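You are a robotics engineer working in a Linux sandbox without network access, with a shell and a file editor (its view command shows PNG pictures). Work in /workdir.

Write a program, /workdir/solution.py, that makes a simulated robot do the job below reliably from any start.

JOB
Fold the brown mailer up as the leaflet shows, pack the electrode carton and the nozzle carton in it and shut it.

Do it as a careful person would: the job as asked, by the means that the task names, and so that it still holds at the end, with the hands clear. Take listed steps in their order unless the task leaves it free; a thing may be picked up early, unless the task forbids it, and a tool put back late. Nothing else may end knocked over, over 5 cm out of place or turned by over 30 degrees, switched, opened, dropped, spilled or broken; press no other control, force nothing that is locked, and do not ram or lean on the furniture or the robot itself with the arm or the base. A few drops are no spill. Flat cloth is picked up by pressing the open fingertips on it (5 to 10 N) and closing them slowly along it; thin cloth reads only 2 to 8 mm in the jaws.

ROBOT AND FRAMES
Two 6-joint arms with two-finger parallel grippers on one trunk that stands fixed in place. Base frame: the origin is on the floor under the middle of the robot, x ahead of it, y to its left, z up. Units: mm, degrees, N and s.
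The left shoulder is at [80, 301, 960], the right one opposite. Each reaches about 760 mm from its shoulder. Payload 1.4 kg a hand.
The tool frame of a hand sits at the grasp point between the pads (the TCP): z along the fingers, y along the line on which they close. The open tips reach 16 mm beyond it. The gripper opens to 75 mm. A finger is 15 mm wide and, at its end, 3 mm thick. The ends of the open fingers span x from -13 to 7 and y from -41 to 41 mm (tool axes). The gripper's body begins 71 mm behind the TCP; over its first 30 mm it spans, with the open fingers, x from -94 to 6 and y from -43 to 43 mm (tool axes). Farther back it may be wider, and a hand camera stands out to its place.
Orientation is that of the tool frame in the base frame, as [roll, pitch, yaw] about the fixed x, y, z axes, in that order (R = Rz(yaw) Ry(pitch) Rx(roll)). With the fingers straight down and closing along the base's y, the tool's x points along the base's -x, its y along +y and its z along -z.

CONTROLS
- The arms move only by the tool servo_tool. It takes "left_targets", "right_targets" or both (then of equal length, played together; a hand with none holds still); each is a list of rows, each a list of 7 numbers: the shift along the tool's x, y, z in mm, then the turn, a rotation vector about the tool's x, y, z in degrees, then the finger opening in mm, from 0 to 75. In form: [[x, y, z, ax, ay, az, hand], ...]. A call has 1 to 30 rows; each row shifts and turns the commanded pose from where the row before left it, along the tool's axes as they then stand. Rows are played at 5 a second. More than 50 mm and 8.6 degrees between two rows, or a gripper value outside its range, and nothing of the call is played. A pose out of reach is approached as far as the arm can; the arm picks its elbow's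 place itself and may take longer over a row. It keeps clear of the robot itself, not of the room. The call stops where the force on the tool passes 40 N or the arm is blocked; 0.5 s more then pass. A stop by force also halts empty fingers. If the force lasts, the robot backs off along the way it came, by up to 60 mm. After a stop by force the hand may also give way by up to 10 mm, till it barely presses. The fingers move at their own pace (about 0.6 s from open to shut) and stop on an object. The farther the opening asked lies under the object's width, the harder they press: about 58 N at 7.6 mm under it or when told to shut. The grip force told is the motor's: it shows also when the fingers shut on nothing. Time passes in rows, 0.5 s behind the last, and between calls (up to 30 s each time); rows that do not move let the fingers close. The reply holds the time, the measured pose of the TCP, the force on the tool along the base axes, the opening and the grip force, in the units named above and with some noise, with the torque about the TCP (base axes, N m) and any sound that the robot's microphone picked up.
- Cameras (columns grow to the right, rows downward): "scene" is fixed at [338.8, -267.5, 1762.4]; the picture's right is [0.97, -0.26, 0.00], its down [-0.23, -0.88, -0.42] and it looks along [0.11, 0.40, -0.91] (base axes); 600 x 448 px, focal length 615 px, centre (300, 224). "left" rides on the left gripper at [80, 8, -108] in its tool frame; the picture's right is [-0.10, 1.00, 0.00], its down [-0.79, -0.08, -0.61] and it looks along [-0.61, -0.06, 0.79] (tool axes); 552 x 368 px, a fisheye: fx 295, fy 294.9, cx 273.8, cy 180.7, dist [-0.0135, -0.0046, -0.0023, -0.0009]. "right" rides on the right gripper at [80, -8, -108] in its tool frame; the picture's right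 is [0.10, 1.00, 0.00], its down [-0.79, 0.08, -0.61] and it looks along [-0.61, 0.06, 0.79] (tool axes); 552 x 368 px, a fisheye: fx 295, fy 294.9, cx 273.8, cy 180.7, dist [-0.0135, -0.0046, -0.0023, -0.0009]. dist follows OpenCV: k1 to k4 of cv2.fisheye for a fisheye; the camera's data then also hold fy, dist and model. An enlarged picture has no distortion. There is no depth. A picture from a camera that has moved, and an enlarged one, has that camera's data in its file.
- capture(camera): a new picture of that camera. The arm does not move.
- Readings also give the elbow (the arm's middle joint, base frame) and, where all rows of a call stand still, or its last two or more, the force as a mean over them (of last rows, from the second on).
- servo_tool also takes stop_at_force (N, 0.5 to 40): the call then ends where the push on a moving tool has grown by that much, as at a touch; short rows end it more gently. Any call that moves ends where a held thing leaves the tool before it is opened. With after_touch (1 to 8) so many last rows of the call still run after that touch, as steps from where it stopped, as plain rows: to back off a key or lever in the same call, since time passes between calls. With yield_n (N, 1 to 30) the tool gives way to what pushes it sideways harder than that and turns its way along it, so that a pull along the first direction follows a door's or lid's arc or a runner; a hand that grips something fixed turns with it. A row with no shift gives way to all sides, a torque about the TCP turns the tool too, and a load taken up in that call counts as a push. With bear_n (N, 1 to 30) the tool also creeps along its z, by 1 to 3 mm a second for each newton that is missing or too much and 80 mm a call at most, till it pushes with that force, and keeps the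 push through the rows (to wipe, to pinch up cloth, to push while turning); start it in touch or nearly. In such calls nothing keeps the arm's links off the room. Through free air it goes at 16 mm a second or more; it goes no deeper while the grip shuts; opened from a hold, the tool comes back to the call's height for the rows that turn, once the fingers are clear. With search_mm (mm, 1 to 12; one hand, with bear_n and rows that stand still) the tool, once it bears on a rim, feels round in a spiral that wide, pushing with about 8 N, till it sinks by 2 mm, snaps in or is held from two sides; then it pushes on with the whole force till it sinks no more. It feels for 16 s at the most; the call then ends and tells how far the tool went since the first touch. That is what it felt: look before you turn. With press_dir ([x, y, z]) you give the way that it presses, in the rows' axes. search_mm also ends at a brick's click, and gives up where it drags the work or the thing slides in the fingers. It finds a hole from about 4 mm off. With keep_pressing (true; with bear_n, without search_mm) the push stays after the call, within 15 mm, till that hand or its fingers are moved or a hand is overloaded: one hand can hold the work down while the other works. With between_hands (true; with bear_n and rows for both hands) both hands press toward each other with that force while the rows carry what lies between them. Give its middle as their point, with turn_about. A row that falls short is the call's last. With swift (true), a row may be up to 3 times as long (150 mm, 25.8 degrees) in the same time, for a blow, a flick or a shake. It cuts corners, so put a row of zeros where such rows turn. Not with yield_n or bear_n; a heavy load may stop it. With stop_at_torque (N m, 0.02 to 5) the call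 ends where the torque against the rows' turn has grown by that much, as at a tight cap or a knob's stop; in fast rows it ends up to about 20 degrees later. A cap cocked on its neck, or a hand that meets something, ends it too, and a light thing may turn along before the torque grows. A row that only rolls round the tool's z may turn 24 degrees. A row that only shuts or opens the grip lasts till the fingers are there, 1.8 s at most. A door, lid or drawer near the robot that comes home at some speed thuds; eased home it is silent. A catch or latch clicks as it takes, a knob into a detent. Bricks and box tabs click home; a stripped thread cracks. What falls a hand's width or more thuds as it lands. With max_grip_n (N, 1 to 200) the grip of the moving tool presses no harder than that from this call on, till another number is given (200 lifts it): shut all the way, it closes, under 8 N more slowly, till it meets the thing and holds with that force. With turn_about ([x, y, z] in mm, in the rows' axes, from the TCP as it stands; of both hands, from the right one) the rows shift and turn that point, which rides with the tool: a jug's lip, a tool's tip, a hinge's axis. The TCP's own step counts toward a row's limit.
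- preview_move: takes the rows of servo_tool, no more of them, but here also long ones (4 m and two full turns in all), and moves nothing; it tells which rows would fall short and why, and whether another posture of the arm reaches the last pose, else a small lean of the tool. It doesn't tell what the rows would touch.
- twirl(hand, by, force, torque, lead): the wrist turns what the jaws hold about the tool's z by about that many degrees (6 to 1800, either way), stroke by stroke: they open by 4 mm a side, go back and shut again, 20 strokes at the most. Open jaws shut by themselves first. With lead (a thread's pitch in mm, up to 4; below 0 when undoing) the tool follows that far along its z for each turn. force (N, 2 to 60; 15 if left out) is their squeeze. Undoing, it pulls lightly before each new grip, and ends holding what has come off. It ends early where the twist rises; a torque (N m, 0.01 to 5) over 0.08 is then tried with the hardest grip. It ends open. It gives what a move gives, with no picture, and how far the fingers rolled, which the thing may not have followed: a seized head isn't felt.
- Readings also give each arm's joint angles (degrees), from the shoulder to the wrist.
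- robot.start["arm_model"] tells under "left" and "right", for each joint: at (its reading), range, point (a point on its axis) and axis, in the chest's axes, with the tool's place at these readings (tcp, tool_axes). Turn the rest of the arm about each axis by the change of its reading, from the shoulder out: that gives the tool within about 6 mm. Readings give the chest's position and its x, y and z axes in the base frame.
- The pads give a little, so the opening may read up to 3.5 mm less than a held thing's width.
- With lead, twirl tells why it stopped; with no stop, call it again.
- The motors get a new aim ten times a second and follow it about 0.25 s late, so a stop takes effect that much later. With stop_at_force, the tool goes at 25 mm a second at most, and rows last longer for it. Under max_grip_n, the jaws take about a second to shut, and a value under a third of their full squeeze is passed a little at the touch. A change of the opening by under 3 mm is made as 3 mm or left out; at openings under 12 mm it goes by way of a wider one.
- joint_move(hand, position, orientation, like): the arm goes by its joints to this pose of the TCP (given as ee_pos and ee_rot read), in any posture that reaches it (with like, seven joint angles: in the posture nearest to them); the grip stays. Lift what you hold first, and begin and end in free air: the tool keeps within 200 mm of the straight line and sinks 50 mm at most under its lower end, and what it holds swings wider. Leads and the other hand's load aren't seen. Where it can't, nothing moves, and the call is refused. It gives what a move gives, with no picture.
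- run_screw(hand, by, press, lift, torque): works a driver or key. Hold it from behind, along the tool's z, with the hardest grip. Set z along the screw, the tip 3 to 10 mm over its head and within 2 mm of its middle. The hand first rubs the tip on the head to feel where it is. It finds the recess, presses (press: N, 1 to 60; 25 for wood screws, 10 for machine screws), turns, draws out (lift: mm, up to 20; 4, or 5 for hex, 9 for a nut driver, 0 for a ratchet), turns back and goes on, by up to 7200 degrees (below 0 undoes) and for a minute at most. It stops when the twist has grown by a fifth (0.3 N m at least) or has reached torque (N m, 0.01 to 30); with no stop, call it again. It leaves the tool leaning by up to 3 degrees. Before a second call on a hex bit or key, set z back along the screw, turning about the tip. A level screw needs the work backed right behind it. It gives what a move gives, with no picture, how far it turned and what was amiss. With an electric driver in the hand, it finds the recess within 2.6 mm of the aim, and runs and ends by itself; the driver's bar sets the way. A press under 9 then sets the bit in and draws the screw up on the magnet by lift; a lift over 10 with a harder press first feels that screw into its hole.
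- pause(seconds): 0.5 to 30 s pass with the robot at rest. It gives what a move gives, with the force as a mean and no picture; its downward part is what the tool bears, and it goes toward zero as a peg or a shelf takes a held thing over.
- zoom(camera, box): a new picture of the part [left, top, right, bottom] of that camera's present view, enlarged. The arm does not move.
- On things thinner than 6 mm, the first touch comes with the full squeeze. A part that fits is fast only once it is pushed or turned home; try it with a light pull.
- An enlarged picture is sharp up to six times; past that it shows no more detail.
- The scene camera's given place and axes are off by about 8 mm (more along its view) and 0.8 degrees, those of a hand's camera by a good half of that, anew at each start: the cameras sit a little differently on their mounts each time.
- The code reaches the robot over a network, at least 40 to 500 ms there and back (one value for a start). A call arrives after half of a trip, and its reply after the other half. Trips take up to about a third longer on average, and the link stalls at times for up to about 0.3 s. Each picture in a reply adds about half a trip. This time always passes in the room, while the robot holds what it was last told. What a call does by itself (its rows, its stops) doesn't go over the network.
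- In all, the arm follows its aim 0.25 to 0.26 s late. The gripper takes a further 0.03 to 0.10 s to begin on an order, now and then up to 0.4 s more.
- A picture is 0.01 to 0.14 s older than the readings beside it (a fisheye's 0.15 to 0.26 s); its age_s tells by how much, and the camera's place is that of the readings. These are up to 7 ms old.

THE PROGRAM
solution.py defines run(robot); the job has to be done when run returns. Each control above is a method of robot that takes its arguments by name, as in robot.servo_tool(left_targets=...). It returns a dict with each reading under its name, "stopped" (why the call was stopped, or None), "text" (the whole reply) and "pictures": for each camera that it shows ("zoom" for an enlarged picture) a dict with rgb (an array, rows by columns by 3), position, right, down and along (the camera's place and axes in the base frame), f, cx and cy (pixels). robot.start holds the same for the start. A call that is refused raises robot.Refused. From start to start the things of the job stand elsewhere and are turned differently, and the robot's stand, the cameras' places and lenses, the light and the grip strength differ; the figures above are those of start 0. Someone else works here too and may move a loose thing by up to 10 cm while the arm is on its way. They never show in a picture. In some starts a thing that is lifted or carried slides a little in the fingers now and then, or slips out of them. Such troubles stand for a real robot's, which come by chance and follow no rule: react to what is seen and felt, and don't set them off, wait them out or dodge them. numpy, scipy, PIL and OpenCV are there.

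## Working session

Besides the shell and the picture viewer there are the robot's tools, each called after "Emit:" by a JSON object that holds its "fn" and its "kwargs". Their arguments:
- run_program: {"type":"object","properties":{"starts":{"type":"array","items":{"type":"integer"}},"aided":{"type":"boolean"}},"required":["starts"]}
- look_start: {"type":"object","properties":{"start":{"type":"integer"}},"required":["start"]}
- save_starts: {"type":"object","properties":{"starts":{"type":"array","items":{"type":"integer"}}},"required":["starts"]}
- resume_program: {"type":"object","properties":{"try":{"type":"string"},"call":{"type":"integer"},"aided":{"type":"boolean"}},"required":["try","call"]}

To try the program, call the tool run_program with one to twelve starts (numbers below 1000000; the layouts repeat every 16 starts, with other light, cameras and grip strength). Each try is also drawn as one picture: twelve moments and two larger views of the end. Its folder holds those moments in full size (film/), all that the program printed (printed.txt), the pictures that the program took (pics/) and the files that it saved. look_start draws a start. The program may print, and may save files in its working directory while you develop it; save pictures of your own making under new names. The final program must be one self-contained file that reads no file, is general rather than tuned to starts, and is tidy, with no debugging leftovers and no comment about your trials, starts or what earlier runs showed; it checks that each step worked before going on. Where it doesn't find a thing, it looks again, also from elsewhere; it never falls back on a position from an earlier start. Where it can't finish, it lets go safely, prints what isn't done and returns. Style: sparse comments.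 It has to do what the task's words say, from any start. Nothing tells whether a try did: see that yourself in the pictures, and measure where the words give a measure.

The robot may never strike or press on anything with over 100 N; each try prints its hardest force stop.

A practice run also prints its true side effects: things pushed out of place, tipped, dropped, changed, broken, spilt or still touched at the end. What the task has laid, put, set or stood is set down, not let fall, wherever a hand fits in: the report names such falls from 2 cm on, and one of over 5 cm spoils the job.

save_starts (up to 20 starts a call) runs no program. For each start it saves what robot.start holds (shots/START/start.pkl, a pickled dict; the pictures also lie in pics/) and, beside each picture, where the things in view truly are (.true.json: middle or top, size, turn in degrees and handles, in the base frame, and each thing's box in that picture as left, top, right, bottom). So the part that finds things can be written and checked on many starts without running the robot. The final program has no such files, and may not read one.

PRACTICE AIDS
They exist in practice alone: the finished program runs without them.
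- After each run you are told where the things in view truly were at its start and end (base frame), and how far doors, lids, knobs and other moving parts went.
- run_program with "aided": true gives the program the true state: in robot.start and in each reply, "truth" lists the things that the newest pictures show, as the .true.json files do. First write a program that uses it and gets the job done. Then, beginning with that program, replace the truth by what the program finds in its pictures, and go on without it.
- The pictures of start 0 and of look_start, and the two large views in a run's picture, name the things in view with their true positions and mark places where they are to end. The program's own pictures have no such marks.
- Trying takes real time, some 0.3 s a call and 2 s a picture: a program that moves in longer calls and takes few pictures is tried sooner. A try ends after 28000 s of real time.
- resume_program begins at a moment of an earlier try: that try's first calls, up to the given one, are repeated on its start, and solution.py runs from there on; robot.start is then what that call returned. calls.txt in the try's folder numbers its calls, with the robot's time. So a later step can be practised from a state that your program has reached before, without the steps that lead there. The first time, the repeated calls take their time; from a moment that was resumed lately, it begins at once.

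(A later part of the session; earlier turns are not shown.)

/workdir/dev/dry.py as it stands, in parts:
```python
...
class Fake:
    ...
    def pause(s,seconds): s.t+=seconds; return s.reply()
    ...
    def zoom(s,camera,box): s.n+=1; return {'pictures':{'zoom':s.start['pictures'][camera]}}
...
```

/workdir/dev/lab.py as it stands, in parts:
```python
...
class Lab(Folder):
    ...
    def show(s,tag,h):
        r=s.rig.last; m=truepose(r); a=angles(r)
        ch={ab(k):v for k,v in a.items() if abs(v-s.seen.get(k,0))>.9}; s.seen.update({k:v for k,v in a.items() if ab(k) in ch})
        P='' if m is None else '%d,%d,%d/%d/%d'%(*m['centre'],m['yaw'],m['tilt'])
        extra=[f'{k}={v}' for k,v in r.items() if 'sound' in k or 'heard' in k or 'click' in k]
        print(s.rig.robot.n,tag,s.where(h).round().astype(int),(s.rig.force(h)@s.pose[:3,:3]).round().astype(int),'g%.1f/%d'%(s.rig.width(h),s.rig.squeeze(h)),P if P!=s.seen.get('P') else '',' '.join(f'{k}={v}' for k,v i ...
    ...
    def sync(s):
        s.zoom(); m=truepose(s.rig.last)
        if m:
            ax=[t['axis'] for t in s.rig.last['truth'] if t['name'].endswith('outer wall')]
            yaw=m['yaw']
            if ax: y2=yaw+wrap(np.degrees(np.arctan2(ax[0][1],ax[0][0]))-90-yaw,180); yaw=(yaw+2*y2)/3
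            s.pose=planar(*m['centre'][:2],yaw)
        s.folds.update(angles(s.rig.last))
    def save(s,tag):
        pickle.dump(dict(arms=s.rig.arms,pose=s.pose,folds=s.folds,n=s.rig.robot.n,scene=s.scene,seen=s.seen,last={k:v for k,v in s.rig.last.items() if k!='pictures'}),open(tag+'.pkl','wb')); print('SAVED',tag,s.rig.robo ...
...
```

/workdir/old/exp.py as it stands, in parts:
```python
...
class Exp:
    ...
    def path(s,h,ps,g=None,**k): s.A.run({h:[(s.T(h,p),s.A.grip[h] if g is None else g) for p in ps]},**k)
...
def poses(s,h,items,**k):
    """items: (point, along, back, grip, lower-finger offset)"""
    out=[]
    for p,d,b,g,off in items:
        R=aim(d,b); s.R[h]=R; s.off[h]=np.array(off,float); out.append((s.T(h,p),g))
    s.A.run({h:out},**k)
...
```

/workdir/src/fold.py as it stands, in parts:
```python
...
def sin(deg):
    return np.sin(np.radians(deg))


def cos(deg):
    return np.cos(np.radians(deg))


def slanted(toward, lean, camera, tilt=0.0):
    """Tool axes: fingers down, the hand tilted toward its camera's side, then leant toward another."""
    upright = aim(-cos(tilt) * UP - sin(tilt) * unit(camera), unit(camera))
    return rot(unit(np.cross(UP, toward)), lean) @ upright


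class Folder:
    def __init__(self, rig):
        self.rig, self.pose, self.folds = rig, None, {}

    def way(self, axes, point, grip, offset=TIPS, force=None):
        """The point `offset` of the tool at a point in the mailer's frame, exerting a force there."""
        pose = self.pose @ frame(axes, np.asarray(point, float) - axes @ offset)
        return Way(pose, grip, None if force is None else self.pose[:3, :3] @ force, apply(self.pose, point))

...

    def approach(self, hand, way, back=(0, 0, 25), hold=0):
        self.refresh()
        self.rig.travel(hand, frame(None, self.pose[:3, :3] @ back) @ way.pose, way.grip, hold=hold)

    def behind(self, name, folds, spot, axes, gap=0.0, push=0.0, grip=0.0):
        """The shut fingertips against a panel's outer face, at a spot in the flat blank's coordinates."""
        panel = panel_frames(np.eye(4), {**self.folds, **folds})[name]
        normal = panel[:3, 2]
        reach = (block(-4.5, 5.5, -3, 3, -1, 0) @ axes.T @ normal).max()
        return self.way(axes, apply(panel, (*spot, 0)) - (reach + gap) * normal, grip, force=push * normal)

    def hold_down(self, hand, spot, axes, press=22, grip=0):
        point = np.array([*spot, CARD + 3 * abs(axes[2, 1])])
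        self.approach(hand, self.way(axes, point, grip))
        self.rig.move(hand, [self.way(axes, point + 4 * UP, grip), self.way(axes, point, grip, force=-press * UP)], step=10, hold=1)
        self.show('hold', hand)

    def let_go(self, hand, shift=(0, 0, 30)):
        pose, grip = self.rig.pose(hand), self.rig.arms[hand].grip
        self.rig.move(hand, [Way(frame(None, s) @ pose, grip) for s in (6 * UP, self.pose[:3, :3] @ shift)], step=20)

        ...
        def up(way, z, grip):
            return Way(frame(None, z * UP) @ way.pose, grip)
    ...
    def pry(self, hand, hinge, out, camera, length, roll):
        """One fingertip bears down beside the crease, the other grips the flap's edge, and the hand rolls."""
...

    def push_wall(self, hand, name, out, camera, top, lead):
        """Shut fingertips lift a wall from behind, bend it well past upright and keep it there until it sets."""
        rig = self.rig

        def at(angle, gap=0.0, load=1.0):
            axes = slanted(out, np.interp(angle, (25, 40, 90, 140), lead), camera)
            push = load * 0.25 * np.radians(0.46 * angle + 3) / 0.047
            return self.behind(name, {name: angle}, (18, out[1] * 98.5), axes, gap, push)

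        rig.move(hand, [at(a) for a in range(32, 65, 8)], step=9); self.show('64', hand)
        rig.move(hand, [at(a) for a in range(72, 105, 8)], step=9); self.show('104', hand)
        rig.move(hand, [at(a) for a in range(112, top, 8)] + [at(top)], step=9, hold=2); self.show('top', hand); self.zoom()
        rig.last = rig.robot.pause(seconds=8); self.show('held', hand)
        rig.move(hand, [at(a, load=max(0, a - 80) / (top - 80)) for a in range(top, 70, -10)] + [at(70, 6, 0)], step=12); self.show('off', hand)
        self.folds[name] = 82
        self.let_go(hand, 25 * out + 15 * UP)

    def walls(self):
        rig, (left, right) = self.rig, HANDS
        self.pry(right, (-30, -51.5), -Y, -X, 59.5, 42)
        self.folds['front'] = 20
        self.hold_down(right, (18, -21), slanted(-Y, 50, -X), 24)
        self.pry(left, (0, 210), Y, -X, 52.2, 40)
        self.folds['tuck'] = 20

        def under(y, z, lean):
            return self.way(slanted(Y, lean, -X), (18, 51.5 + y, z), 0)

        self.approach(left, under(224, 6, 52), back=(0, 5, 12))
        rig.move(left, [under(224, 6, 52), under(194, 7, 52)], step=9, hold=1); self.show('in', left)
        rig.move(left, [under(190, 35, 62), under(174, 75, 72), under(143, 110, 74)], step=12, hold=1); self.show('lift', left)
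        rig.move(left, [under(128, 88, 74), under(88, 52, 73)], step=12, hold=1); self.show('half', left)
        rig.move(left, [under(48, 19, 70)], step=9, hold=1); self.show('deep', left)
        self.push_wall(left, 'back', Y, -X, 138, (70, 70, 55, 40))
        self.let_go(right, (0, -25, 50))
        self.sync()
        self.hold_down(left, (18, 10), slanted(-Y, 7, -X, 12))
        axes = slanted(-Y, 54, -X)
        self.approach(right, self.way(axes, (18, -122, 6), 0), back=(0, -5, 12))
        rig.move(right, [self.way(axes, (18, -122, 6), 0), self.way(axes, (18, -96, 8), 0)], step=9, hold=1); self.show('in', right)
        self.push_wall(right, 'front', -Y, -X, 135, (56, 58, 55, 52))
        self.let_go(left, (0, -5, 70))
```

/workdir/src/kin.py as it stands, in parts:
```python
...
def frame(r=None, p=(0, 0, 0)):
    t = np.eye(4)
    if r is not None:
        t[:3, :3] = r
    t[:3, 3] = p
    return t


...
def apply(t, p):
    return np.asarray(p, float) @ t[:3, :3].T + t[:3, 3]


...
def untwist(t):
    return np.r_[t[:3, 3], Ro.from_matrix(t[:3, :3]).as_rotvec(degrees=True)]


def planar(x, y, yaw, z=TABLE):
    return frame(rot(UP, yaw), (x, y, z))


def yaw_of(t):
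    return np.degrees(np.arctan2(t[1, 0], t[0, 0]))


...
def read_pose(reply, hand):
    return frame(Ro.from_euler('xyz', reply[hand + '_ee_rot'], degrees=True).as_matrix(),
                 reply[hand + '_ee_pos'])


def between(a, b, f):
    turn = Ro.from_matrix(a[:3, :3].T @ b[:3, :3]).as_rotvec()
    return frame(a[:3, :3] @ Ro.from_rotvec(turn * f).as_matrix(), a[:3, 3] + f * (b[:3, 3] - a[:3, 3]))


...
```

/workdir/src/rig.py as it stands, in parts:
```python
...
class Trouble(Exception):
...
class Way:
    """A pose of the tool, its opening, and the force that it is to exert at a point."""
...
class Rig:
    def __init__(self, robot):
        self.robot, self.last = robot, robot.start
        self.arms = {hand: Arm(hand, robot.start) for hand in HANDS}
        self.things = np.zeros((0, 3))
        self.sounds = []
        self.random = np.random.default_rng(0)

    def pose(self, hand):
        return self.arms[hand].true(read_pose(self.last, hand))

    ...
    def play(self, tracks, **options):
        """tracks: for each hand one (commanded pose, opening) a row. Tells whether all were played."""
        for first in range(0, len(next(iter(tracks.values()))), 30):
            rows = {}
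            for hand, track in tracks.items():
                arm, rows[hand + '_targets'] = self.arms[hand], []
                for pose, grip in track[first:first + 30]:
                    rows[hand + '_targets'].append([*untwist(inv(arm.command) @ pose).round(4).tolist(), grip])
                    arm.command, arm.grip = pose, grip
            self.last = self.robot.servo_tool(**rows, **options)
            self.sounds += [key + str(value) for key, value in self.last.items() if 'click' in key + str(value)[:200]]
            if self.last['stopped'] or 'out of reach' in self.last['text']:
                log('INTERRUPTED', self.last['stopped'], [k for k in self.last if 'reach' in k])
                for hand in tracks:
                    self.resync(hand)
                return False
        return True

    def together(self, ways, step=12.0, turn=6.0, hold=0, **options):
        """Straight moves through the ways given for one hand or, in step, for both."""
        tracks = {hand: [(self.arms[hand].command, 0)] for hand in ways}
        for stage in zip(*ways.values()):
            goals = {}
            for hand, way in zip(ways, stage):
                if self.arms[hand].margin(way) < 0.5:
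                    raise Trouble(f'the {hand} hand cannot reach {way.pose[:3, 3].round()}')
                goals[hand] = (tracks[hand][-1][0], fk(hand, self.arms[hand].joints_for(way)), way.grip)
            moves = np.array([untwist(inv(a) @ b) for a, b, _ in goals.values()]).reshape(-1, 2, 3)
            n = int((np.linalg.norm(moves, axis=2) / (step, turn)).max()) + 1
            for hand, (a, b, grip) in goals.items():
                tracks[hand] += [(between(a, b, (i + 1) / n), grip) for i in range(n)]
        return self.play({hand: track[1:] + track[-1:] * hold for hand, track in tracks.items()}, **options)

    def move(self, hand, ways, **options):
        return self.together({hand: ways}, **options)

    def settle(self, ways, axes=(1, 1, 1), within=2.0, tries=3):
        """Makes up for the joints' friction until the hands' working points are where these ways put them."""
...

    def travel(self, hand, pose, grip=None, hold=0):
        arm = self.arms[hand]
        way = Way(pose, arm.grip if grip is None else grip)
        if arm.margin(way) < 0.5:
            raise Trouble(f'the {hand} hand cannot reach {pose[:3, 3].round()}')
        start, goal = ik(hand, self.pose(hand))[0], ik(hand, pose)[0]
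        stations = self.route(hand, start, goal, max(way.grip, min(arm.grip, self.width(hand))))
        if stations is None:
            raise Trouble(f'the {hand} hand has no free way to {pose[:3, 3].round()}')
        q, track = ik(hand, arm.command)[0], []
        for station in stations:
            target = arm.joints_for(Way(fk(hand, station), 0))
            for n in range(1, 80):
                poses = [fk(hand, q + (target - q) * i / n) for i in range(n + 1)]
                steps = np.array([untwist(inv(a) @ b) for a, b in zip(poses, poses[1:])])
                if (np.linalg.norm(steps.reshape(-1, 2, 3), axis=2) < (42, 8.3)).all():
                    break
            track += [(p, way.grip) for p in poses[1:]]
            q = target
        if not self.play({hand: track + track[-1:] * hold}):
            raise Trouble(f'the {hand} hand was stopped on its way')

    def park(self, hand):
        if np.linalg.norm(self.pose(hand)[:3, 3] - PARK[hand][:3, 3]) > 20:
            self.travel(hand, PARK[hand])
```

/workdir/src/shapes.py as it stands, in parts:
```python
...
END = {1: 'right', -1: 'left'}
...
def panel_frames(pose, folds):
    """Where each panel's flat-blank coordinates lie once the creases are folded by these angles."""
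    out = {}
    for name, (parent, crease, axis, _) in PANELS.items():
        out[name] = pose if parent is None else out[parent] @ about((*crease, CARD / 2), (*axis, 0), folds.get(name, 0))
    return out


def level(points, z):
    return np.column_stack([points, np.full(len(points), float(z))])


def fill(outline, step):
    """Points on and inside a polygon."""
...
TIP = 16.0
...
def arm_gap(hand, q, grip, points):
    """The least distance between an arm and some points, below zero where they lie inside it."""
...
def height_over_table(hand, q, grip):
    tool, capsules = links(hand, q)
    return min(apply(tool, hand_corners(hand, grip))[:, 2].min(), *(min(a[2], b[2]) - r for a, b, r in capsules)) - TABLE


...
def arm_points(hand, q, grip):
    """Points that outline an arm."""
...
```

Emit:
{"fn": "resume_program", "kwargs": {"try": "029_start14", "call": 27, "aided": true}}

```text
start 14: the program ran to its end; ended at 179 s after 50 calls; force stops 0; side effects: none; picture: runs/030_start14/film.png
truly, at the start (base frame, mm): brown mailer middle [374.0, 60.0, 741.0], turned -86.0 degrees; electrode carton middle [340.0, 415.0, 748.0], turned 61.0 degrees; brown mailer inside top [378.0, 61.0, 743.0], turned -86.0 degrees; nozzle carton middle [440.0, -198.0, 748.0], turned 62.0 degrees; brown mailer left wall top middle [362.0, 211.0, 741.0], turned to -0.0 degrees (shut 90.0, open 0.0); brown mailer left outer wall middle [365.0, 178.0, 741.0], turned to -0.0 degrees (shut 90.0, open 0.0); brown mailer right front ear middle [303.0, -53.0, 741.0], turned to -0.0 degrees (shut 90.0, open 0.0); brown mailer left inner wall middle [360.0, 243.0, 741.0], turned to -0.0 degrees (shut 90.0, open 0.0); brown mailer left front ear middle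 [286.0, 161.0, 741.0], turned to -0.0 degrees (shut 90.0, open 0.0); brown mailer left back ear middle [445.0, 174.0, 741.0], turned to 0.0 degrees (shut 90.0, open 0.0); brown mailer front wall middle [293.0, 54.0, 741.0], turned to 0.0 degrees (shut 90.0, open 0.0); brown mailer right outer wall middle [383.0, -57.0, 741.0], turned to -0.0 degrees (shut 90.0, open 0.0); brown mailer right wall top middle [385.0, -90.0, 741.0], turned to -0.0 degrees (shut 90.0, open 0.0); brown mailer right inner wall middle [388.0, -122.0, 741.0], turned to -0.0 degrees (shut 90.0, open 0.0); brown mailer back wall middle [455.0, 67.0, 741.0], turned to -0.0 degrees (shut 90.0, open 0.0); brown mailer left lid wing middle [526.0, 171.0, 741.0], turned to 0.0 degrees (shut 90.0, open 0.0)
truly, at the end (base frame, mm): brown mailer middle [363.0, -40.0, 741.0], turned -2.0 degrees; electrode carton middle [340.0, 415.0, 748.0], turned 61.0 degrees; brown mailer inside top [363.0, -36.0, 743.0], turned -2.0 degrees; nozzle carton middle [401.0, -374.0, 748.0], turned 0.0 degrees; brown mailer lid middle [365.0, 13.0, 849.0], turned to 18.7 degrees (shut 90.0, open 0.0); brown mailer front wall middle [360.0, -97.0, 770.0], turned to 78.9 degrees (shut 90.0, open 0.0); brown mailer back wall middle [365.0, 16.0, 771.0], turned to 80.7 degrees (shut 90.0, open 0.0); brown mailer right lid wing middle [463.0, 8.0, 849.0], turned to 0.5 degrees (shut 90.0, open 0.0); brown mailer tuck flap middle [364.0, -8.0, 921.0], turned to 18.2 degrees (shut 90.0, open 0.0); brown mailer right front ear middle [468.0, -102.0, 769.0], turned to -0.0 degrees (shut 90.0, open 0.0); brown mailer right back ear middle [472.0, 12.0, 769.0], turned to -1.1 degrees (shut 90.0, open 0.0); brown mailer left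 lid wing middle [267.0, 17.0, 849.0], turned to 0.2 degrees (shut 90.0, open 0.0); brown mailer right outer wall middle [481.0, -45.0, 742.0], turned to 0.0 degrees (shut 90.0, open 0.0); brown mailer left back ear middle [258.0, 21.0, 769.0], turned to -1.1 degrees (shut 90.0, open 0.0); brown mailer left front ear middle [253.0, -93.0, 769.0], turned to 0.0 degrees (shut 90.0, open 0.0); brown mailer left outer wall middle [245.0, -35.0, 742.0], turned to 0.0 degrees (shut 90.0, open 0.0)
truly, parts that move: brown mailer left wall top turns from 90 (shut) to 0 (open) degrees: -0 at the start, -0 to 0.4 on the way, 0.2 at the end; brown mailer left outer wall turns from 90 (shut) to 0 (open) degrees: -0 at the start, -0 to 0.3 on the way, 0 at the end; brown mailer right front ear turns from 90 (shut) to 0 (open) degrees: -0 at the start, -0 to 0.1 on the way, -0 at the end; brown mailer left inner wall turns from 90 (shut) to 0 (open) degrees: -0 at the start, -0 to -0 on the way, -0 at the end; brown mailer left front ear turns from 90 (shut) to 0 (open) degrees: -0 at the start, -0 to 0.1 on the way, 0 at the end; brown mailer left back ear turns from 90 (shut) to 0 (open) degrees: 0 at the start, -3.3 to 0.2 on the way, -1.1 at the end; brown mailer front wall turns from 90 (shut) to 0 (open) degrees: 0 at the start, 0 to 133.8 on the way, 78.9 at the end; brown mailer right outer wall turns from 90 (shut) to 0 (open) degrees: -0 at the start, -0 to 0.9 on the way, 0 at the end
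spots [ 55. 135.] [-55. -85.] 159.30650449500462
30 down [ 48 137   4] [-2  1 11] g0.0/45  
30 down [-48 -84   5] [ 3  0 10] g0.0/40  
33 slid [ 48 137   4] [ 4 -2  7] g0.0/45 363,-40,741/-3/0 
33 slid [-47 -85   5] [1 1 7] g0.0/40  
34 up [ 47 135  45] [ 3 -1 -2] g0.0/45 362,-40,742/-3/0 
36 A [-39 -85  46] [1 1 0] g0.0/40  
SAVED poseA 36
38 down [-28 -81   1] [-1  0 17] g74.8/0 362,-40,741/-3/0 
39 close [-29 -81   2] [-1 -2 17] g64.5/9 362,-42,741/-2/0 
40 roll [-29 -72  24] [ 0  1 13] g58.3/1 362,-41,741/-2/0 front=45.9
41 free [-28 -78  30] [ 1  4 12] g74.5/0  front=19.1
42 away [-26 -78  80] [ 0  0 -1] g75.1/0 363,-40,742/-2/0 
44 hold [ 17 -24   0] [ 0 -5 22] g0.0/44 363,-40,741/-2/0 
46 down [ -2 231   2] [ 0 -1 17] g74.8/0  
47 close [ -2 231   2] [ 1  2 16] g62.1/10  
48 roll [ -1 222  24] [ 0  0 14] g55.6/1  tuck=49.5
49 free [ -1 230  30] [ 1 -1 12] g74.5/0  tuck=21.4
50 away [  0 229  82] [-1  0 -1] g75.1/0  
52 in [ 18 245   8] [0 3 0] g0.0/45  tuck=23.9
53 lift [ 18 195 108] [-3  0  1] g0.0/45  tuck=31.8 lid=15.1 back=22.1
54 half [ 19 138  55] [0 2 1] g0.0/45  lid=41.6 tuck=22.2 back=12.8
55 deep [ 20 101  17] [-1  5  0] g0.0/45 363,-41,741/-2/0 back=18.1 lid=27.4
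56 64 [20 76 38] [ 2  5 -4] g0.0/45  back=53.3 lid=24.8
57 104 [17 41 48] [-2  5  2] g0.0/44  back=101.4
58 top [17 16 36] [-2  7  7] g0.0/45  back=135.6 lid=7.1 Rbe=-2.2 tuck=18.2 Lbe=-2.2
60 held [17 16 36] [0 6 6] g0.0/45  Rbe=-3.3 Lbe=-3.3
61 off [19 74 44] [-1  0  0] g0.0/45  back=80.7 lid=18.7 Rbe=-1.2 Lbe=-1.2
66 hold [15 11  2] [ 2 -2 29] g0.0/45  
68 in [ 18 -96   9] [ 1 -2  0] g0.0/45  front=21.1
69 64 [ 19 -79  39] [ 1 -5 -3] g0.0/45  front=55.1
70 104 [ 19 -43  48] [ 1 -4 -1] g0.0/44 363,-40,741/-2/0 front=101.3
71 top [ 20 -20  36] [-1 -3  2] g0.0/45  front=133.6
73 held [ 20 -19  36] [ 0 -3  2] g0.0/45  
74 off [ 20 -76  44] [-2  0  1] g0.0/45  front=78.9
SAVED walls 77
```

```bash
cd /workdir && cat > dev/opt.py <<'E'
import sys; sys.path.insert(0,'/workdir/src')
from fold import *
from scipy.optimize import minimize
np.set_printoptions(precision=0,suppress=True,linewidth=170)
FINE={name: level(fill(p[3], 4.0), CARD / 2) for name, p in PANELS.items()}
J=Folder(None); J.pose=np.eye(4)
def hd(az,s=1): return np.array([s*cos(az),sin(az),0])
def stance(az,lean,cam,s=1): return slanted(hd(az,s),lean,hd(cam,s))
def cloud(M,folds): return np.concatenate([apply(t,FINE[k]) for k,t in panel_frames(M,folds).items()])
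def gaps(hand,M,T,grip,pts,other=None,skip=14):
    W=M@T; q,m=ik(hand,W)
    if m<0: return np.array([m-30,0,0,0,0.])
    d=np.min([np.linalg.norm(pts-apply(W,(0.5,k*grip/2,TIP)),axis=1) for k in (1,-1)],0)
    return np.array([m,arm_gap(hand,q,grip,SHELF),height_over_table(hand,q,grip),arm_gap(hand,q,grip,pts[(d>skip)&(d<260)])-1.5,50 if other is None else arm_gap(hand,q,grip,other)])
WEIGHT=np.array([.6,.3,1.5,1.5,.5])
def search(score,lo,hi,n=300,top=3,fev=200,seed=0):
    rng=np.random.default_rng(seed); V=sorted(rng.uniform(lo,hi,(n,len(lo))),key=lambda v:-score(v)[0])[:top]
    R=[minimize(lambda v:-score(v)[0],v,method='Nelder-Mead',options=dict(maxfev=fev,initial_simplex=v+np.r_[[np.zeros(len(lo))],10*np.eye(len(lo))])) for v in V]
    for r in sorted(R,key=lambda r:r.fun): print('  ',r.x,'%.1f'%-r.fun,score(r.x)[1])
E
cat > dev/o_ear.py <<'E'
from opt import *
M=planar(405,0,-90); F={'back':81,'lid':-5,'tuck':10,'front':79}
H=J.way(stance(200,30,190),(-38,-5,3),0).pose; qh,m=ik('left',M@H); other=arm_points('left',qh,0)
print('holder',gaps('left',M,H,0,cloud(M,F),skip=25))
for name,sy in (('right front ear',-1),('right back ear',1)):
    A=(0,30,60,95,128); P=[cloud(M,{**F,name:a}) for a in A]; J.folds=F
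    def score(v):
        g=np.array([gaps('right',M,J.behind(name,{name:a},(121,sy*82),stance(*(v[:3]+(v[-3:]-v[:3])*a/128))).pose,0,p,other,skip=30) for a,p in zip(A,P)])
        return (g*WEIGHT).min()+.02*(g*WEIGHT).min(1).mean()-.005*abs(v[:3]-v[-3:]).sum(),g.min(0)
    print(name); search(score,(-120,0,-200),(120,70,20),n=250,top=2,fev=120)
    search(score,(-90,10,-180)*2,(90,70,0)*2,n=400,top=3,fev=300)
E
cd dev && time python3 o_ear.py
```

```text
holder [61. 50. -0.  8. 50.]
right front ear
   [  15.   18. -147.] 15.3 [39. 50. 28. 12. 40.]
   [  32.   35. -164.] 15.3 [32. 50. 27. 16. 46.]
   [  24.   36. -148.   24.   36. -148.] 15.3 [44. 50. 27. 13. 50.]
   [  13.   31. -142.   13.   31. -142.] 15.3 [49. 50. 27. 12. 48.]
   [ -15.   31. -106.  -17.   49. -107.] 15.2 [44. 50. 29. 10. 50.]
right back ear
   [ -29.   50. -149.] 15.3 [33. 50. 23. 14. 50.]
   [-51.  51. -95.] 15.3 [36. 50. 26. 11. 44.]
   [ -40.   46. -154.  -40.   46. -154.] 15.3 [28. 50. 27. 14. 43.]
   [ -43.   61. -123.  -43.   61. -123.] 15.3 [28. 50. 27. 13. 50.]
   [ -60.   55. -120.  -60.   55. -120.] 15.3 [29. 50. 26. 10. 33.]
real	1m19.339s
user	1m18.145s
sys	0m1.272s
```

```bash
cd /workdir && cat > dev/o_ear2.py <<'E'
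from opt import *
M=planar(405,0,-90); F={'back':81,'lid':-5,'tuck':10,'front':79}
H=J.way(stance(200,30,190),(-38,-5,3),0).pose; qh,m=ik('left',M@H); other=arm_points('left',qh,0)
for name,sy,C in (('right back ear',1,[(-40,52,-135)*2,(-10,52,-120,-40,52,-135),(0,55,-110,-35,55,-125),(10,55,-100,-35,55,-125),(-20,55,-120)*2]),('right front ear',-1,[(20,35,-145)*2,(-20,30,-120,10,30,-120),(-10,30,-120)*2,(-10,35,-100)*2])):
    A=(0,30,60,95,135); P=[cloud(M,{**F,name:a}) for a in A]; J.folds=F
    for v in map(np.array,C):
        g=np.array([gaps('right',M,J.behind(name,{name:a},(120,sy*80),stance(*(v[:3]+(v[-3:]-v[:3])*a/135))).pose,0,p,other,skip=22) for a,p in zip(A,P)])
        print(name,v,g.min(0),g[:,3])
    F[name]=78
E
cd dev && python3 o_ear2.py
```

```text
right back ear [ -40   52 -135  -40   52 -135] [37. 50. 26.  6. 50.] [11. 13. 14. 12.  6.]
right back ear [ -10   52 -120  -40   52 -135] [38. 50. 25.  6. 50.] [10. 13. 15. 12.  6.]
right back ear [   0   55 -110  -35   55 -125] [33. 50. 19.  6. 50.] [12. 14. 14. 11.  6.]
right back ear [  10   55 -100  -35   55 -125] [31. 50. 19.  6. 50.] [12. 15. 13. 10.  6.]
right back ear [ -20   55 -120  -20   55 -120] [39. 50. 25.  3. 50.] [12. 13. 14. 11.  3.]
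right front ear [  20   35 -145   20   35 -145] [48. 50. 25.  6. 50.] [ 6.  9. 11. 10.  7.]
right front ear [ -20   30 -120   10   30 -120] [41. 42. 26. -9. 41.] [ 8.  8.  5.  4. -9.]
right front ear [ -10   30 -120  -10   30 -120] [46. 50. 26.  3. 40.] [7. 8. 5. 5. 3.]
right front ear [ -10   35 -100  -10   35 -100] [46. 50. 26.  0. 47.] [ 9. 11. 10.  0.  2.]
```

```bash
cd /workdir && python3 - <<'E'
s=open('src/fold.py').read()
s=s.replace('''class Folder:''','''def heading(azimuth, s=1):
    return np.array([s * cos(azimuth), sin(azimuth), 0])


def stance(azimuth, lean, camera, s=1):
    """Tool axes of a hand that leans toward one azimuth with its camera toward another; s = -1 mirrors them."""
    return slanted(heading(azimuth, s), lean, heading(camera, s))


def spring(length, angle):
    """The moment (N mm) of a crease of this length that is bent this far for the first time."""
    return 1.5 * length * np.radians(0.46 * angle + 3)


class Folder:''')
a=s.index("    def push_wall("); b=s.index("    def walls(")
s=s[:a]+'''    def push_wall(self, hand, name, out, top, lead, meanwhile):
        """Shut fingertips lift a wall from behind, bend it well past upright and keep it there until it sets."""
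        rig = self.rig

        def at(angle, gap=0.0, load=1.0):
            axes = slanted(out, np.interp(angle, (25, 40, 90, 140), lead), -X)
            return self.behind(name, {name: angle}, (18, out[1] * 98.5), axes, gap, load * spring(170, angle) / 47)

        rig.move(hand, [at(a) for a in range(32, top, 8)] + [at(top)], step=9, hold=2); self.show('top', hand)
        meanwhile(lambda load: at(top, load=load)); self.show('held', hand)
        rig.move(hand, [at(a, load=max(0, a - 80) / (top - 80)) for a in range(top, 70, -10)] + [at(70, 6, 0)], step=12); self.show('off', hand)
        self.folds[name] = 81
        self.let_go(hand, 25 * out + 15 * UP)

'''+s[b:]
s=s.replace("""        self.push_wall(left, 'back', Y, -X, 138, (70, 70, 55, 40))
        self.let_go(right, (0, -25, 50))
""","""
        def straighten_lid(pusher):
            def holder(lean):
                return self.way(slanted(-Y, lean, -X), (18, -21, CARD + 2), 0, force=-24 * UP)
            rig.together({left: [pusher(1.7)], right: [holder(22)]}, turn=4, hold=2); self.zoom(); self.show('lid', left); self.show('lid', right)
            rig.last = rig.robot.pause(seconds=6); self.show('lid', left)
            rig.together({left: [pusher(1)], right: [holder(40)]}); self.show('lid', right)

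        self.push_wall(left, 'back', Y, 138, (70, 70, 55, 40), straighten_lid)
        self.let_go(right, (0, -20, 50))
""")
s=s.replace("self.push_wall(right, 'front', -Y, -X, 135, (56, 58, 55, 52))","self.push_wall(right, 'front', -Y, 137, (56, 58, 55, 52), lambda _: rig.robot.pause(seconds=7))")
s=s.replace("self.hold_down(left, (18, 10), slanted(-Y, 7, -X, 12))","self.hold_down(left, (18, 12), slanted(-Y, 3, -X, 12))")
s+='''
    def carry(self, hand, poses):
        """Takes the mailer by its front wall through these poses."""
        rig, angle = self.rig, self.folds['front']
        axes = slanted(-Y, 90 - angle, -X)
        point = apply(panel_frames(np.eye(4), self.folds)['front'], (35, -87, CARD / 2))
        self.approach(hand, self.way(axes, point, 34), back=-38 * axes[:, 2])
        rig.move(hand, [self.way(axes, point, 34)], hold=1)
        rig.move(hand, [self.way(axes, point, 0)], hold=2, max_grip_n=30); self.show('pinch', hand)
        held = inv(self.pose) @ rig.pose(hand)
        rig.move(hand, [Way(frame(None, 3 * UP) @ pose @ held, 0) for pose in [self.pose] + poses], step=15, turn=5); self.show('carried', hand)
        rig.move(hand, [Way(poses[-1] @ held, 0)], hold=1)
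        rig.settle({hand: Way(poses[-1] @ held, 0)}, (1, 1, 0))
        self.pose = planar(*(rig.pose(hand) @ inv(held))[:2, 3], yaw_of(rig.pose(hand) @ inv(held)))
        rig.move(hand, [Way(self.pose @ held, 30)], hold=2, max_grip_n=200); self.show('set', hand)
        self.let_go(hand, -45 * axes[:, 2])

    def hold_floor(self, s):
        """The hand opposite to the end s bears on the floor."""
        self.hold_down(END[-s], (-38 * s, -5), stance(205, 30, 195, s), 24)

    def ear(self, s, wall):
        rig, hand, name = self.rig, END[s], f'{END[s]} {wall} ear'
        first, last, y = {'back': ((-15, 52, -120), (-40, 52, -135), 80), 'front': ((0, 35, -130), (20, 35, -145), -80)}[wall]

        def at(angle, gap=0.0, load=1.0):
            axes = stance(*(first + np.subtract(last, first) * angle / 135), s)
            return self.behind(name, {name: angle}, (120 * s, y), axes, gap, load * spring(54, angle) / 35)

        begin = max(0, int(self.folds.get(name, 0)))
        self.approach(hand, at(begin, 12, 0), back=(30 * s, 0, 12))
        rig.move(hand, [at(begin, 12, 0)] + [at(a) for a in range(begin, 135, 12)] + [at(135)], step=10, hold=15); self.show('top', hand)
        rig.move(hand, [at(a, load=max(0, a - 75) / 60) for a in range(135, 70, -15)] + [at(65, 8, 0)], step=12); self.show('off', hand)
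        self.folds[name] = 75
        self.let_go(hand, (25 * s, 0, 15))
'''
open('src/fold.py','w').write(s)
E
cat > solution.py <<'E'
import sys; sys.path.insert(0,'/workdir/dev')
from lab import *
def run(robot):
    J=begin(robot,'/workdir/runs/030_start14/poseA.pkl'); rig=J.rig; L,R=HANDS
    J.walls(); rig.park(R); J.sync(); J.save('walls')
    J.carry(L,[planar(365,-20,-45),planar(405,0,-90)]); J.sync(); J.show('B',L); J.save('poseB')
    for s in (1,-1):
        J.hold_floor(s); J.ear(s,'back'); J.sync(); J.ear(s,'front'); J.sync(); J.show('ears',L)
        if s==1: J.let_go(L,(-30,0,70)); rig.park(L)
    J.save('ears')
E
python3 dev/dry.py 14 | grep -A1 -E "DRY|Error|Trouble|calls"
```

```text
DRY: {'other': 15}
DRY: {'other': 11}
66 hold [18 12  3] [0 0 0] g0.0/0  
--
DRY: {'other': 10}
69 top [ 18 -18  35] [0 0 0] g0.0/0  
--
DRY: {'other': 10}
71 off [ 18 -77  42] [0 0 0] g0.0/0  Traceback (most recent call last):
  File "/workdir/dev/dry.py", line 38, in <module>
    os.chdir('/tmp'); f=Fake(int(sys.argv[1])); t=time.time(); m.run(f); print('calls',f.n,'time',round(f.t),'cpu',round(time.time()-t))
                                                               ~~~~~^^^
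  File "/workdir/solution.py", line 6, in run
    J.carry(L,[planar(365,-20,-45),planar(405,0,-90)]); J.sync(); J.show('B',L); J.save('poseB')
    ~~~~~~~^^^^^^^^^^^^^^^^^^^^^^^^^^^^^^^^^^^^^^^^^^^
  File "/workdir/src/fold.py", line 209, in carry
    self.approach(hand, self.way(axes, point, 34), back=-38 * axes[:, 2])
    ~~~~~~~~~~~~~^^^^^^^^^^^^^^^^^^^^^^^^^^^^^^^^^^^^^^^^^^^^^^^^^^^^^^^^
  File "/workdir/src/fold.py", line 55, in approach
    self.rig.travel(hand, frame(None, self.pose[:3, :3] @ back) @ way.pose, way.grip, hold=hold)
    ~~~~~~~~~~~~~~~^^^^^^^^^^^^^^^^^^^^^^^^^^^^^^^^^^^^^^^^^^^^^^^^^^^^^^^^^^^^^^^^^^^^^^^^^^^^^
  File "/workdir/src/rig.py", line 178, in travel
    raise Trouble(f'the {hand} hand cannot reach {pose[:3, 3].round()}')
rig.Trouble: the left hand cannot reach [ 395. -107.  830.]
```

```bash
cd /workdir && python3 - <<'E'
s=open('src/fold.py').read()
s=s.replace("""        axes = slanted(-Y, 90 - angle, -X)
        point = apply(panel_frames(np.eye(4), self.folds)['front'], (35, -87, CARD / 2))
""","""        wall = panel_frames(np.eye(4), self.folds)['front']

        def ease(axes, point):
            held = inv(self.pose) @ self.way(axes, point, 0).pose
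            return min(rig.ease({hand: Way(frame(None, 30 * UP) @ pose @ held, 0)}) for pose in [self.pose] + poses)

        axes, point = max(((slanted(-Y, 84 - angle, -X, tilt), apply(wall, (x, -87, CARD / 2)))
                           for tilt in (0, 10, 20) for x in (-25, -45, -62)), key=lambda option: ease(*option))
        print('carry', point, ease(axes, point))
""")
open('src/fold.py','w').write(s)
E
python3 dev/dry.py 14 | grep -A1 -E "DRY|Error|Trouble|calls|carry"
```

```text
DRY: {'other': 15}
DRY: {'other': 11}
66 hold [18 12  3] [0 0 0] g0.0/0  
--
DRY: {'other': 10}
69 top [ 18 -18  35] [0 0 0] g0.0/0  
--
DRY: {'other': 10}
71 off [ 18 -77  42] [0 0 0] g0.0/0  
--
carry [-25.  -57.1  36.6] 43.34645937216166
78 pinch [-25 -57  37] [0 0 0] g0.0/0  
--
calls 79 time 178 cpu 5
```

Emit:
{"fn": "resume_program", "kwargs": {"try": "030_start14", "call": 36, "aided": true}}

```text
start 14: the program ran to its end; ended at 269 s after 79 calls; force stops 0; side effects: sp box is still touched; picture: runs/031_start14/film.png
truly, at the start (base frame, mm): brown mailer middle [374.0, 60.0, 741.0], turned -86.0 degrees; electrode carton middle [340.0, 415.0, 748.0], turned 61.0 degrees; brown mailer inside top [378.0, 61.0, 743.0], turned -86.0 degrees; nozzle carton middle [440.0, -198.0, 748.0], turned 62.0 degrees; brown mailer left wall top middle [362.0, 211.0, 741.0], turned to -0.0 degrees (shut 90.0, open 0.0); brown mailer left outer wall middle [365.0, 178.0, 741.0], turned to -0.0 degrees (shut 90.0, open 0.0); brown mailer right front ear middle [303.0, -53.0, 741.0], turned to -0.0 degrees (shut 90.0, open 0.0); brown mailer left inner wall middle [360.0, 243.0, 741.0], turned to -0.0 degrees (shut 90.0, open 0.0); brown mailer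 left front ear middle [286.0, 161.0, 741.0], turned to -0.0 degrees (shut 90.0, open 0.0); brown mailer left back ear middle [445.0, 174.0, 741.0], turned to 0.0 degrees (shut 90.0, open 0.0); brown mailer front wall middle [293.0, 54.0, 741.0], turned to 0.0 degrees (shut 90.0, open 0.0); brown mailer right outer wall middle [383.0, -57.0, 741.0], turned to -0.0 degrees (shut 90.0, open 0.0); brown mailer right wall top middle [385.0, -90.0, 741.0], turned to -0.0 degrees (shut 90.0, open 0.0); brown mailer right inner wall middle [388.0, -122.0, 741.0], turned to -0.0 degrees (shut 90.0, open 0.0); brown mailer back wall middle [455.0, 67.0, 741.0], turned to -0.0 degrees (shut 90.0, open 0.0); brown mailer left lid wing middle [526.0, 171.0, 741.0], turned to 0.0 degrees (shut 90.0, open 0.0)
truly, at the end (base frame, mm): brown mailer middle [400.0, -3.0, 741.0], turned -88.0 degrees; electrode carton middle [340.0, 415.0, 748.0], turned 61.0 degrees; brown mailer inside top [404.0, -3.0, 743.0], turned -88.0 degrees; nozzle carton middle [401.0, -374.0, 748.0], turned 0.0 degrees; brown mailer right front ear middle [362.0, -96.0, 775.0], turned to 73.5 degrees (shut 90.0, open 0.0); brown mailer left front ear middle [357.0, 86.0, 775.0], turned to 75.4 degrees (shut 90.0, open 0.0); brown mailer right back ear middle [438.0, -93.0, 773.0], turned to 76.1 degrees (shut 90.0, open 0.0); brown mailer front wall middle [339.0, -5.0, 769.0], turned to 69.6 degrees (shut 90.0, open 0.0); brown mailer right outer wall middle [404.0, -121.0, 742.0], turned to 0.1 degrees (shut 90.0, open 0.0); brown mailer left outer wall middle [397.0, 114.0, 742.0], turned to 0.3 degrees (shut 90.0, open 0.0); brown mailer left wall top middle [396.0, 147.0, 742.0], turned to 0.1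 degrees (shut 90.0, open 0.0); brown mailer back wall middle [457.0, -2.0, 771.0], turned to 79.1 degrees (shut 90.0, open 0.0); brown mailer left back ear middle [443.0, 102.0, 771.0], turned to 28.8 degrees (shut 90.0, open 0.0); brown mailer left inner wall middle [395.0, 179.0, 742.0], turned to -0.0 degrees (shut 90.0, open 0.0); brown mailer right wall top middle [405.0, -154.0, 742.0], turned to 0.2 degrees (shut 90.0, open 0.0); brown mailer left lid wing middle [473.0, 97.0, 848.0], turned to 0.2 degrees (shut 90.0, open 0.0)
truly, parts that move: brown mailer left wall top turns from 90 (shut) to 0 (open) degrees: -0 at the start, -0 to 0.3 on the way, 0.1 at the end; brown mailer left outer wall turns from 90 (shut) to 0 (open) degrees: -0 at the start, -0 to 0.9 on the way, 0.3 at the end; brown mailer right front ear turns from 90 (shut) to 0 (open) degrees: -0 at the start, -1.8 to 129.4 on the way, 73.5 at the end; brown mailer left inner wall turns from 90 (shut) to 0 (open) degrees: -0 at the start, -0 to -0 on the way, -0 at the end; brown mailer left front ear turns from 90 (shut) to 0 (open) degrees: -0 at the start, -1.8 to 132.4 on the way, 75.4 at the end; brown mailer left back ear turns from 90 (shut) to 0 (open) degrees: 0 at the start, -4.4 to 54.6 on the way, 28.8 at the end; brown mailer front wall turns from 90 (shut) to 0 (open) degrees: 0 at the start, 0 to 135.3 on the way, 69.6 at the end; brown mailer right outer wall turns from 90 (shut) to 0 (open) degrees: -0 at the start, -0 to 0.8 on the way, 0.1 at the end
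2] g75.1/0 363,-41,742/-2/0 
44 hold [ 17 -24   0] [ 1 -5 21] g0.0/45 363,-41,741/-2/0 
46 down [ -2 231   2] [-1  0 16] g74.8/0  
47 close [ -3 231   2] [ 0  2 15] g59.7/10 363,-40,741/-2/0 tuck=1.0
48 roll [ -1 224  23] [ 0  1 14] g53.2/2  tuck=47.3
49 free [ -1 233  30] [ 2 -3 12] g72.6/0  tuck=20.1
50 away [  0 232  82] [ 1  0 -1] g73.2/0  
52 in [ 19 245   8] [-2  1  0] g0.0/39  tuck=23.1
53 lift [ 18 195 108] [-1  4  0] g0.0/40  tuck=29.1 lid=14.6 back=22.5
54 half [ 20 138  55] [0 1 1] g0.0/39  lid=41.5 tuck=21.1 back=12.8
55 deep [ 21 100  17] [-2  6  2] g0.0/40 363,-41,741/-2/0 back=18.5 lid=27.2
56 top [17 16 36] [-2  7  6] g0.0/39  back=135.3 lid=7.7 Rbe=-1.7 tuck=17.2 Lbe=-1.7
58 lid [16 15 35] [2 5 7] g0.0/40  back=136.9 lid=-24.0 Rbe=-4.3 Rwing=-3.3 Lbe=-4.3 tuck=16.1
58 lid [ 16 -24   0] [ 1 -4 20] g0.0/45  
59 lid [16 15 35] [2 6 7] g0.0/39  
60 lid [ 16 -24   0] [ 2 -5 20] g0.0/45  lid=-4.7 Rwing=-1.4
60 held [17 15 36] [-1  5  4] g0.0/40  
61 off [19 74 45] [-1 -1  1] g0.0/40  back=79.1 lid=-2.0 Rbe=-1.0 Lbe=-1.0
INTERRUPTED None ['left hand out of reach, approached as far as the arm can']
66 hold [14 14  3] [ 1  0 25] g0.0/40  
68 in [ 18 -96   9] [ 0 -2  0] g0.0/45  front=21.8
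69 top [ 18 -19  35] [-1 -4  4] g0.0/45  front=135.0 Rfe=-1.3 Lfe=-1.3
70 held [ 18 -19  35] [-1 -4  4] g0.0/45  
71 off [ 20 -77  45] [0 1 0] g0.0/45 362,-41,741/-2/0 front=79.6
SAVED walls 75
carry [-25.  -57.9  36.4] 43.16079857022825
78 pinch [-17 -63  47] [ 1 -1  0] g2.7/29 362,-48,741/-2/0 front=86.5 back=75.6
79 carried [-15  52  58] [ 2 -1  0] g2.7/30 403,-7,748/-89/7 front=77.8
83 set [-11 -56  56] [-2 -2  0] g29.7/0 399,-2,742/-90/0 front=79.3 back=74.2
85 B [-15 -46 108] [ 3  2 -1] g29.7/0 400,-3,741/-89/0 
SAVED poseB 85
87 hold [-40  -9   1] [-3 -4 27] g0.0/45  
90 top [61 38 41] [1 0 1] g0.0/45 400,-4,741/-89/0 Rbe=133.8 back=67.1
91 off [113  36  38] [ 0 -3  1] g0.0/45  Rbe=76.2
96 top [ 63 -29  38] [1 1 0] g0.0/45 401,-4,741/-89/0 Rfe=129.4 front=70.2
97 off [111 -31  37] [0 1 0] g0.0/45  Rfe=73.6
99 ears [-40 -10   1] [-4 -4 28] g0.0/46  
103 hold [ 45 -14  -4] [ 5 -4 32] g0.0/45  
106 top [-72  70  48] [-14   2   4] g0.0/45 406,-7,741/-93/0 Lbe=54.6 back=89.6 lid=-5.3
107 off [-106   49   48] [ 0 -2  2] g0.0/45 400,-4,741/-88/0 Lbe=30.2 back=86.4
112 top [-57 -29  46] [-1  0  0] g0.0/45  Lfe=132.4 Lbe=28.8 back=79.1
113 off [-104  -30   43] [ 0  1 -1] g0.0/45  Lfe=75.5
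115 ears [-121  -23   62] [ 0 -1 -1] g0.0/45 400,-3,741/-88/0 
SAVED ears 115
```

```bash
cd /workdir && python3 - <<'E'
s=open('src/rig.py').read()
s=s.replace("""        if not self.play({hand: track + track[-1:] * hold}):
            raise Trouble(f'the {hand} hand was stopped on its way')
""","""        if not self.play({hand: track + track[-1:] * hold}):
            raise Trouble(f'the {hand} hand was stopped on its way')
        reading = read_pose(self.last, hand)
        off = np.linalg.norm(reading[:3, 3] - arm.command[:3, 3])
        self.offs.append(untwist(inv(arm.command) @ reading))
        arm.command = between(arm.command, reading, 1.0 if off > 8 else 0.3)
""")
s=s.replace("        self.sounds = []\n","        self.sounds, self.offs = [], []\n")
s=s.replace("def travel(self, hand, pose, grip=None, hold=0):","def travel(self, hand, pose, grip=None, hold=1):")
s=s.replace("log('INTERRUPTED', self.last['stopped'], [k for k in self.last if 'reach' in k])","log('INTERRUPTED', self.last['stopped'], [(k, v) for k, v in self.last.items() if 'reach' in k])")
open('src/rig.py','w').write(s)
s=open('src/fold.py').read()
s=s.replace("back=(0, 0, 25), hold=0):","back=(0, 0, 25)):").replace("way.grip, hold=hold)\n\n    def behind","way.grip)\n\n    def behind")
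s=s.replace("""        self.sync()
        self.hold_down(left, (18, 12), slanted(-Y, 3, -X, 12))
        axes = slanted(-Y, 54, -X)
        self.approach(right, self.way(axes, (18, -122, 6), 0), back=(0, -5, 12))
""","""        self.sync()
        axes = slanted(-Y, 54, -X)
        self.approach(right, self.way(axes, (18, -122, 6), 0), back=(0, -5, 12))
        self.hold_down(left, (18, 12), slanted(-Y, 3, -X, 16))
""")
s+='''
    def side(self, s):
        """One fingertip lifts the side flap and curls it over the ears while the other keeps its outer wall up."""
        rig, hand, out = self.rig, END[s], s * X
        outer, top, inner = (f'{hand} {name}' for name in ('outer', 'top', 'inner'))
        self.pry(hand, (154 * s, -24), out, -Y, 57.7, 40)
        self.folds.update({top: 10, inner: 10}); self.sync()
        first = np.sign(slanted(out, 0, -Y)[:, 1] @ -out)

        def at(rise, curl, spread, tilt, near, far, push):
            panels = panel_frames(np.eye(4), {outer: rise, top: curl / 2, inner: curl / 2})
            a = apply(panels[inner], (s * (154 + far), -12, -1))
            chord = apply(panels[outer], (s * (88.3 + near), -12, -1)) - a
            lean = min(np.interp(rise, (0, 25), (54, 62)), np.degrees(np.arctan2(-chord[2], s * chord[0])) % 360 if curl < 100 else
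                       np.degrees(np.arctan2(-chord[2], s * chord[0])))
            grip = spread * np.linalg.norm(chord)
            return self.way(slanted(out, lean, -Y, tilt), a, grip, (3, first * (grip / 2 + 2 * (curl < 60)), TIP - 1), -push * out)

        def through(*keys, n=5):
            return [at(*(a + (b - a) * (i + 1) / n)) for a, b in zip(np.array(keys), np.array(keys)[1:]) for i in range(n)]

        axes = slanted(out, 54, -Y, 5)
        self.approach(hand, self.way(axes, (222 * s, -12, 7), 0), back=(5 * s, 0, 12))
        rig.move(hand, [self.way(axes, (222 * s, -12, 7), 0), self.way(axes, (195 * s, -12, 8), 0)], step=9); self.show('in', hand)
        keys = [(3, 22, 0, 5, 45, 38, 0), (15, 35, 0, 10, 45, 32, 0), (35, 48, 0, 20, 45, 32, 0.5), (52, 66, 0, 26, 45, 32, 1.2),
                (62, 80, 1, 28, 45, 32, 2), (78, 80, 1, 28, 45, 32, 3), (90, 85, 1, 28, 45, 32, 4), (90, 110, 1, 28, 44, 32, 4),
                (90, 135, 1, 28, 38, 32, 4), (90, 160, 1, 28, 26, 36, 4)]
        for a, b in zip(keys, keys[1:]):
            rig.move(hand, through(a, b, n=4), step=15); self.show(str(b[:2]), hand)
            if b[1] in (85, 160): self.zoom()
        end = self.way(slanted(out, 0, -Y, 28), (85 * s, -12, 22), 0, force=-4 * out)
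        rig.move(hand, [Way(end.pose, 18, end.force, end.at)], hold=1); self.show('18', hand)
        rig.move(hand, [end], hold=6, max_grip_n=40); self.show('shut', hand); print(rig.last['text'][-300:]); self.zoom()
        rig.move(hand, [self.way(slanted(out, 0, -Y, 28), (85 * s, -12, 22), 30)], hold=3, max_grip_n=200); self.show('open', hand)
        self.let_go(hand, (0, -20, 60)); self.show('away', hand)
'''
open('src/fold.py','w').write(s)
E
cat > solution.py <<'E'
import sys; sys.path.insert(0,'/workdir/dev')
from lab import *
def run(robot):
    J=begin(robot,'/workdir/runs/031_start14/ears.pkl'); rig=J.rig; L,R=HANDS
    rig.park(L); J.let_go(R,(30,0,70)); rig.park(R); J.sync()
    J.hold_floor(1); J.save('hold1'); J.side(1); rig.park(R); J.sync(); J.save('side1')
    print(np.array(rig.offs))
E
python3 dev/dry.py 14 | cut -c1-150 | head -50
```

```text
DRY: {'table': -22}
121 hold [-38  -5   3] [0 0 0] g0.0/0  
SAVED hold1 121
123 down [180 -21   2] [0 0 0] g75.0/0  
124 close [180 -21   2] [0 0 0] g59.7/0  
DRY: {'other': -7}
125 roll [172 -21  22] [0 0 0] g57.7/0  
DRY: {'other': 0}
126 free [178 -21  27] [0 0 0] g73.7/0  
DRY: {'other': -2}
127 away [178 -21  77] [0 0 0] g75.0/0  
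130 in [195 -12   8] [0 0 0] g0.0/0  
131 (15, 35) [174  -9  41] [0 0 0] g0.0/0  
132 (35, 48) [147  -9  71] [0 0 0] g0.0/0  
133 (52, 66) [113  -9  84] [0 0 0] g0.0/0  
134 (62, 80) [102  -9  61] [0 0 0] g50.6/0  
135 (78, 80) [85 -9 62] [0 0 0] g50.6/0  
136 (90, 85) [72 -9 59] [0 0 0] g49.6/0  
138 (90, 110) [71 -9 51] [0 0 0] g44.2/0  
DRY: {'other': 16}
139 (90, 135) [74 -9 41] [0 0 0] g37.2/0  
DRY: {'other': 15}
140 (90, 160) [79 -9 28] [0 0 0] g27.8/0  
142 18 [ 85 -12  22] [0 0 0] g18.0/0  
143 shut [ 85 -12  22] [0 0 0] g0.0/0  

DRY: {'other': 19}
145 open [ 85 -12  22] [0 0 0] g34.0/0  
DRY: {'other': 17}
146 away [ 85 -32  82] [0 0 0] g34.0/0  
SAVED side1 148
[[-0. -0. -0. -0.  0. -0.]
 [-0.  0. -0.  0. -0. -0.]
 [ 0. -0.  0.  0.  0.  0.]
 [-0.  0. -0.  0. -0. -0.]
 [ 0. -0. -0. -0. -0.  0.]
 [-0.  0. -0. -0.  0.  0.]]
calls 35 time 55 cpu 2
```

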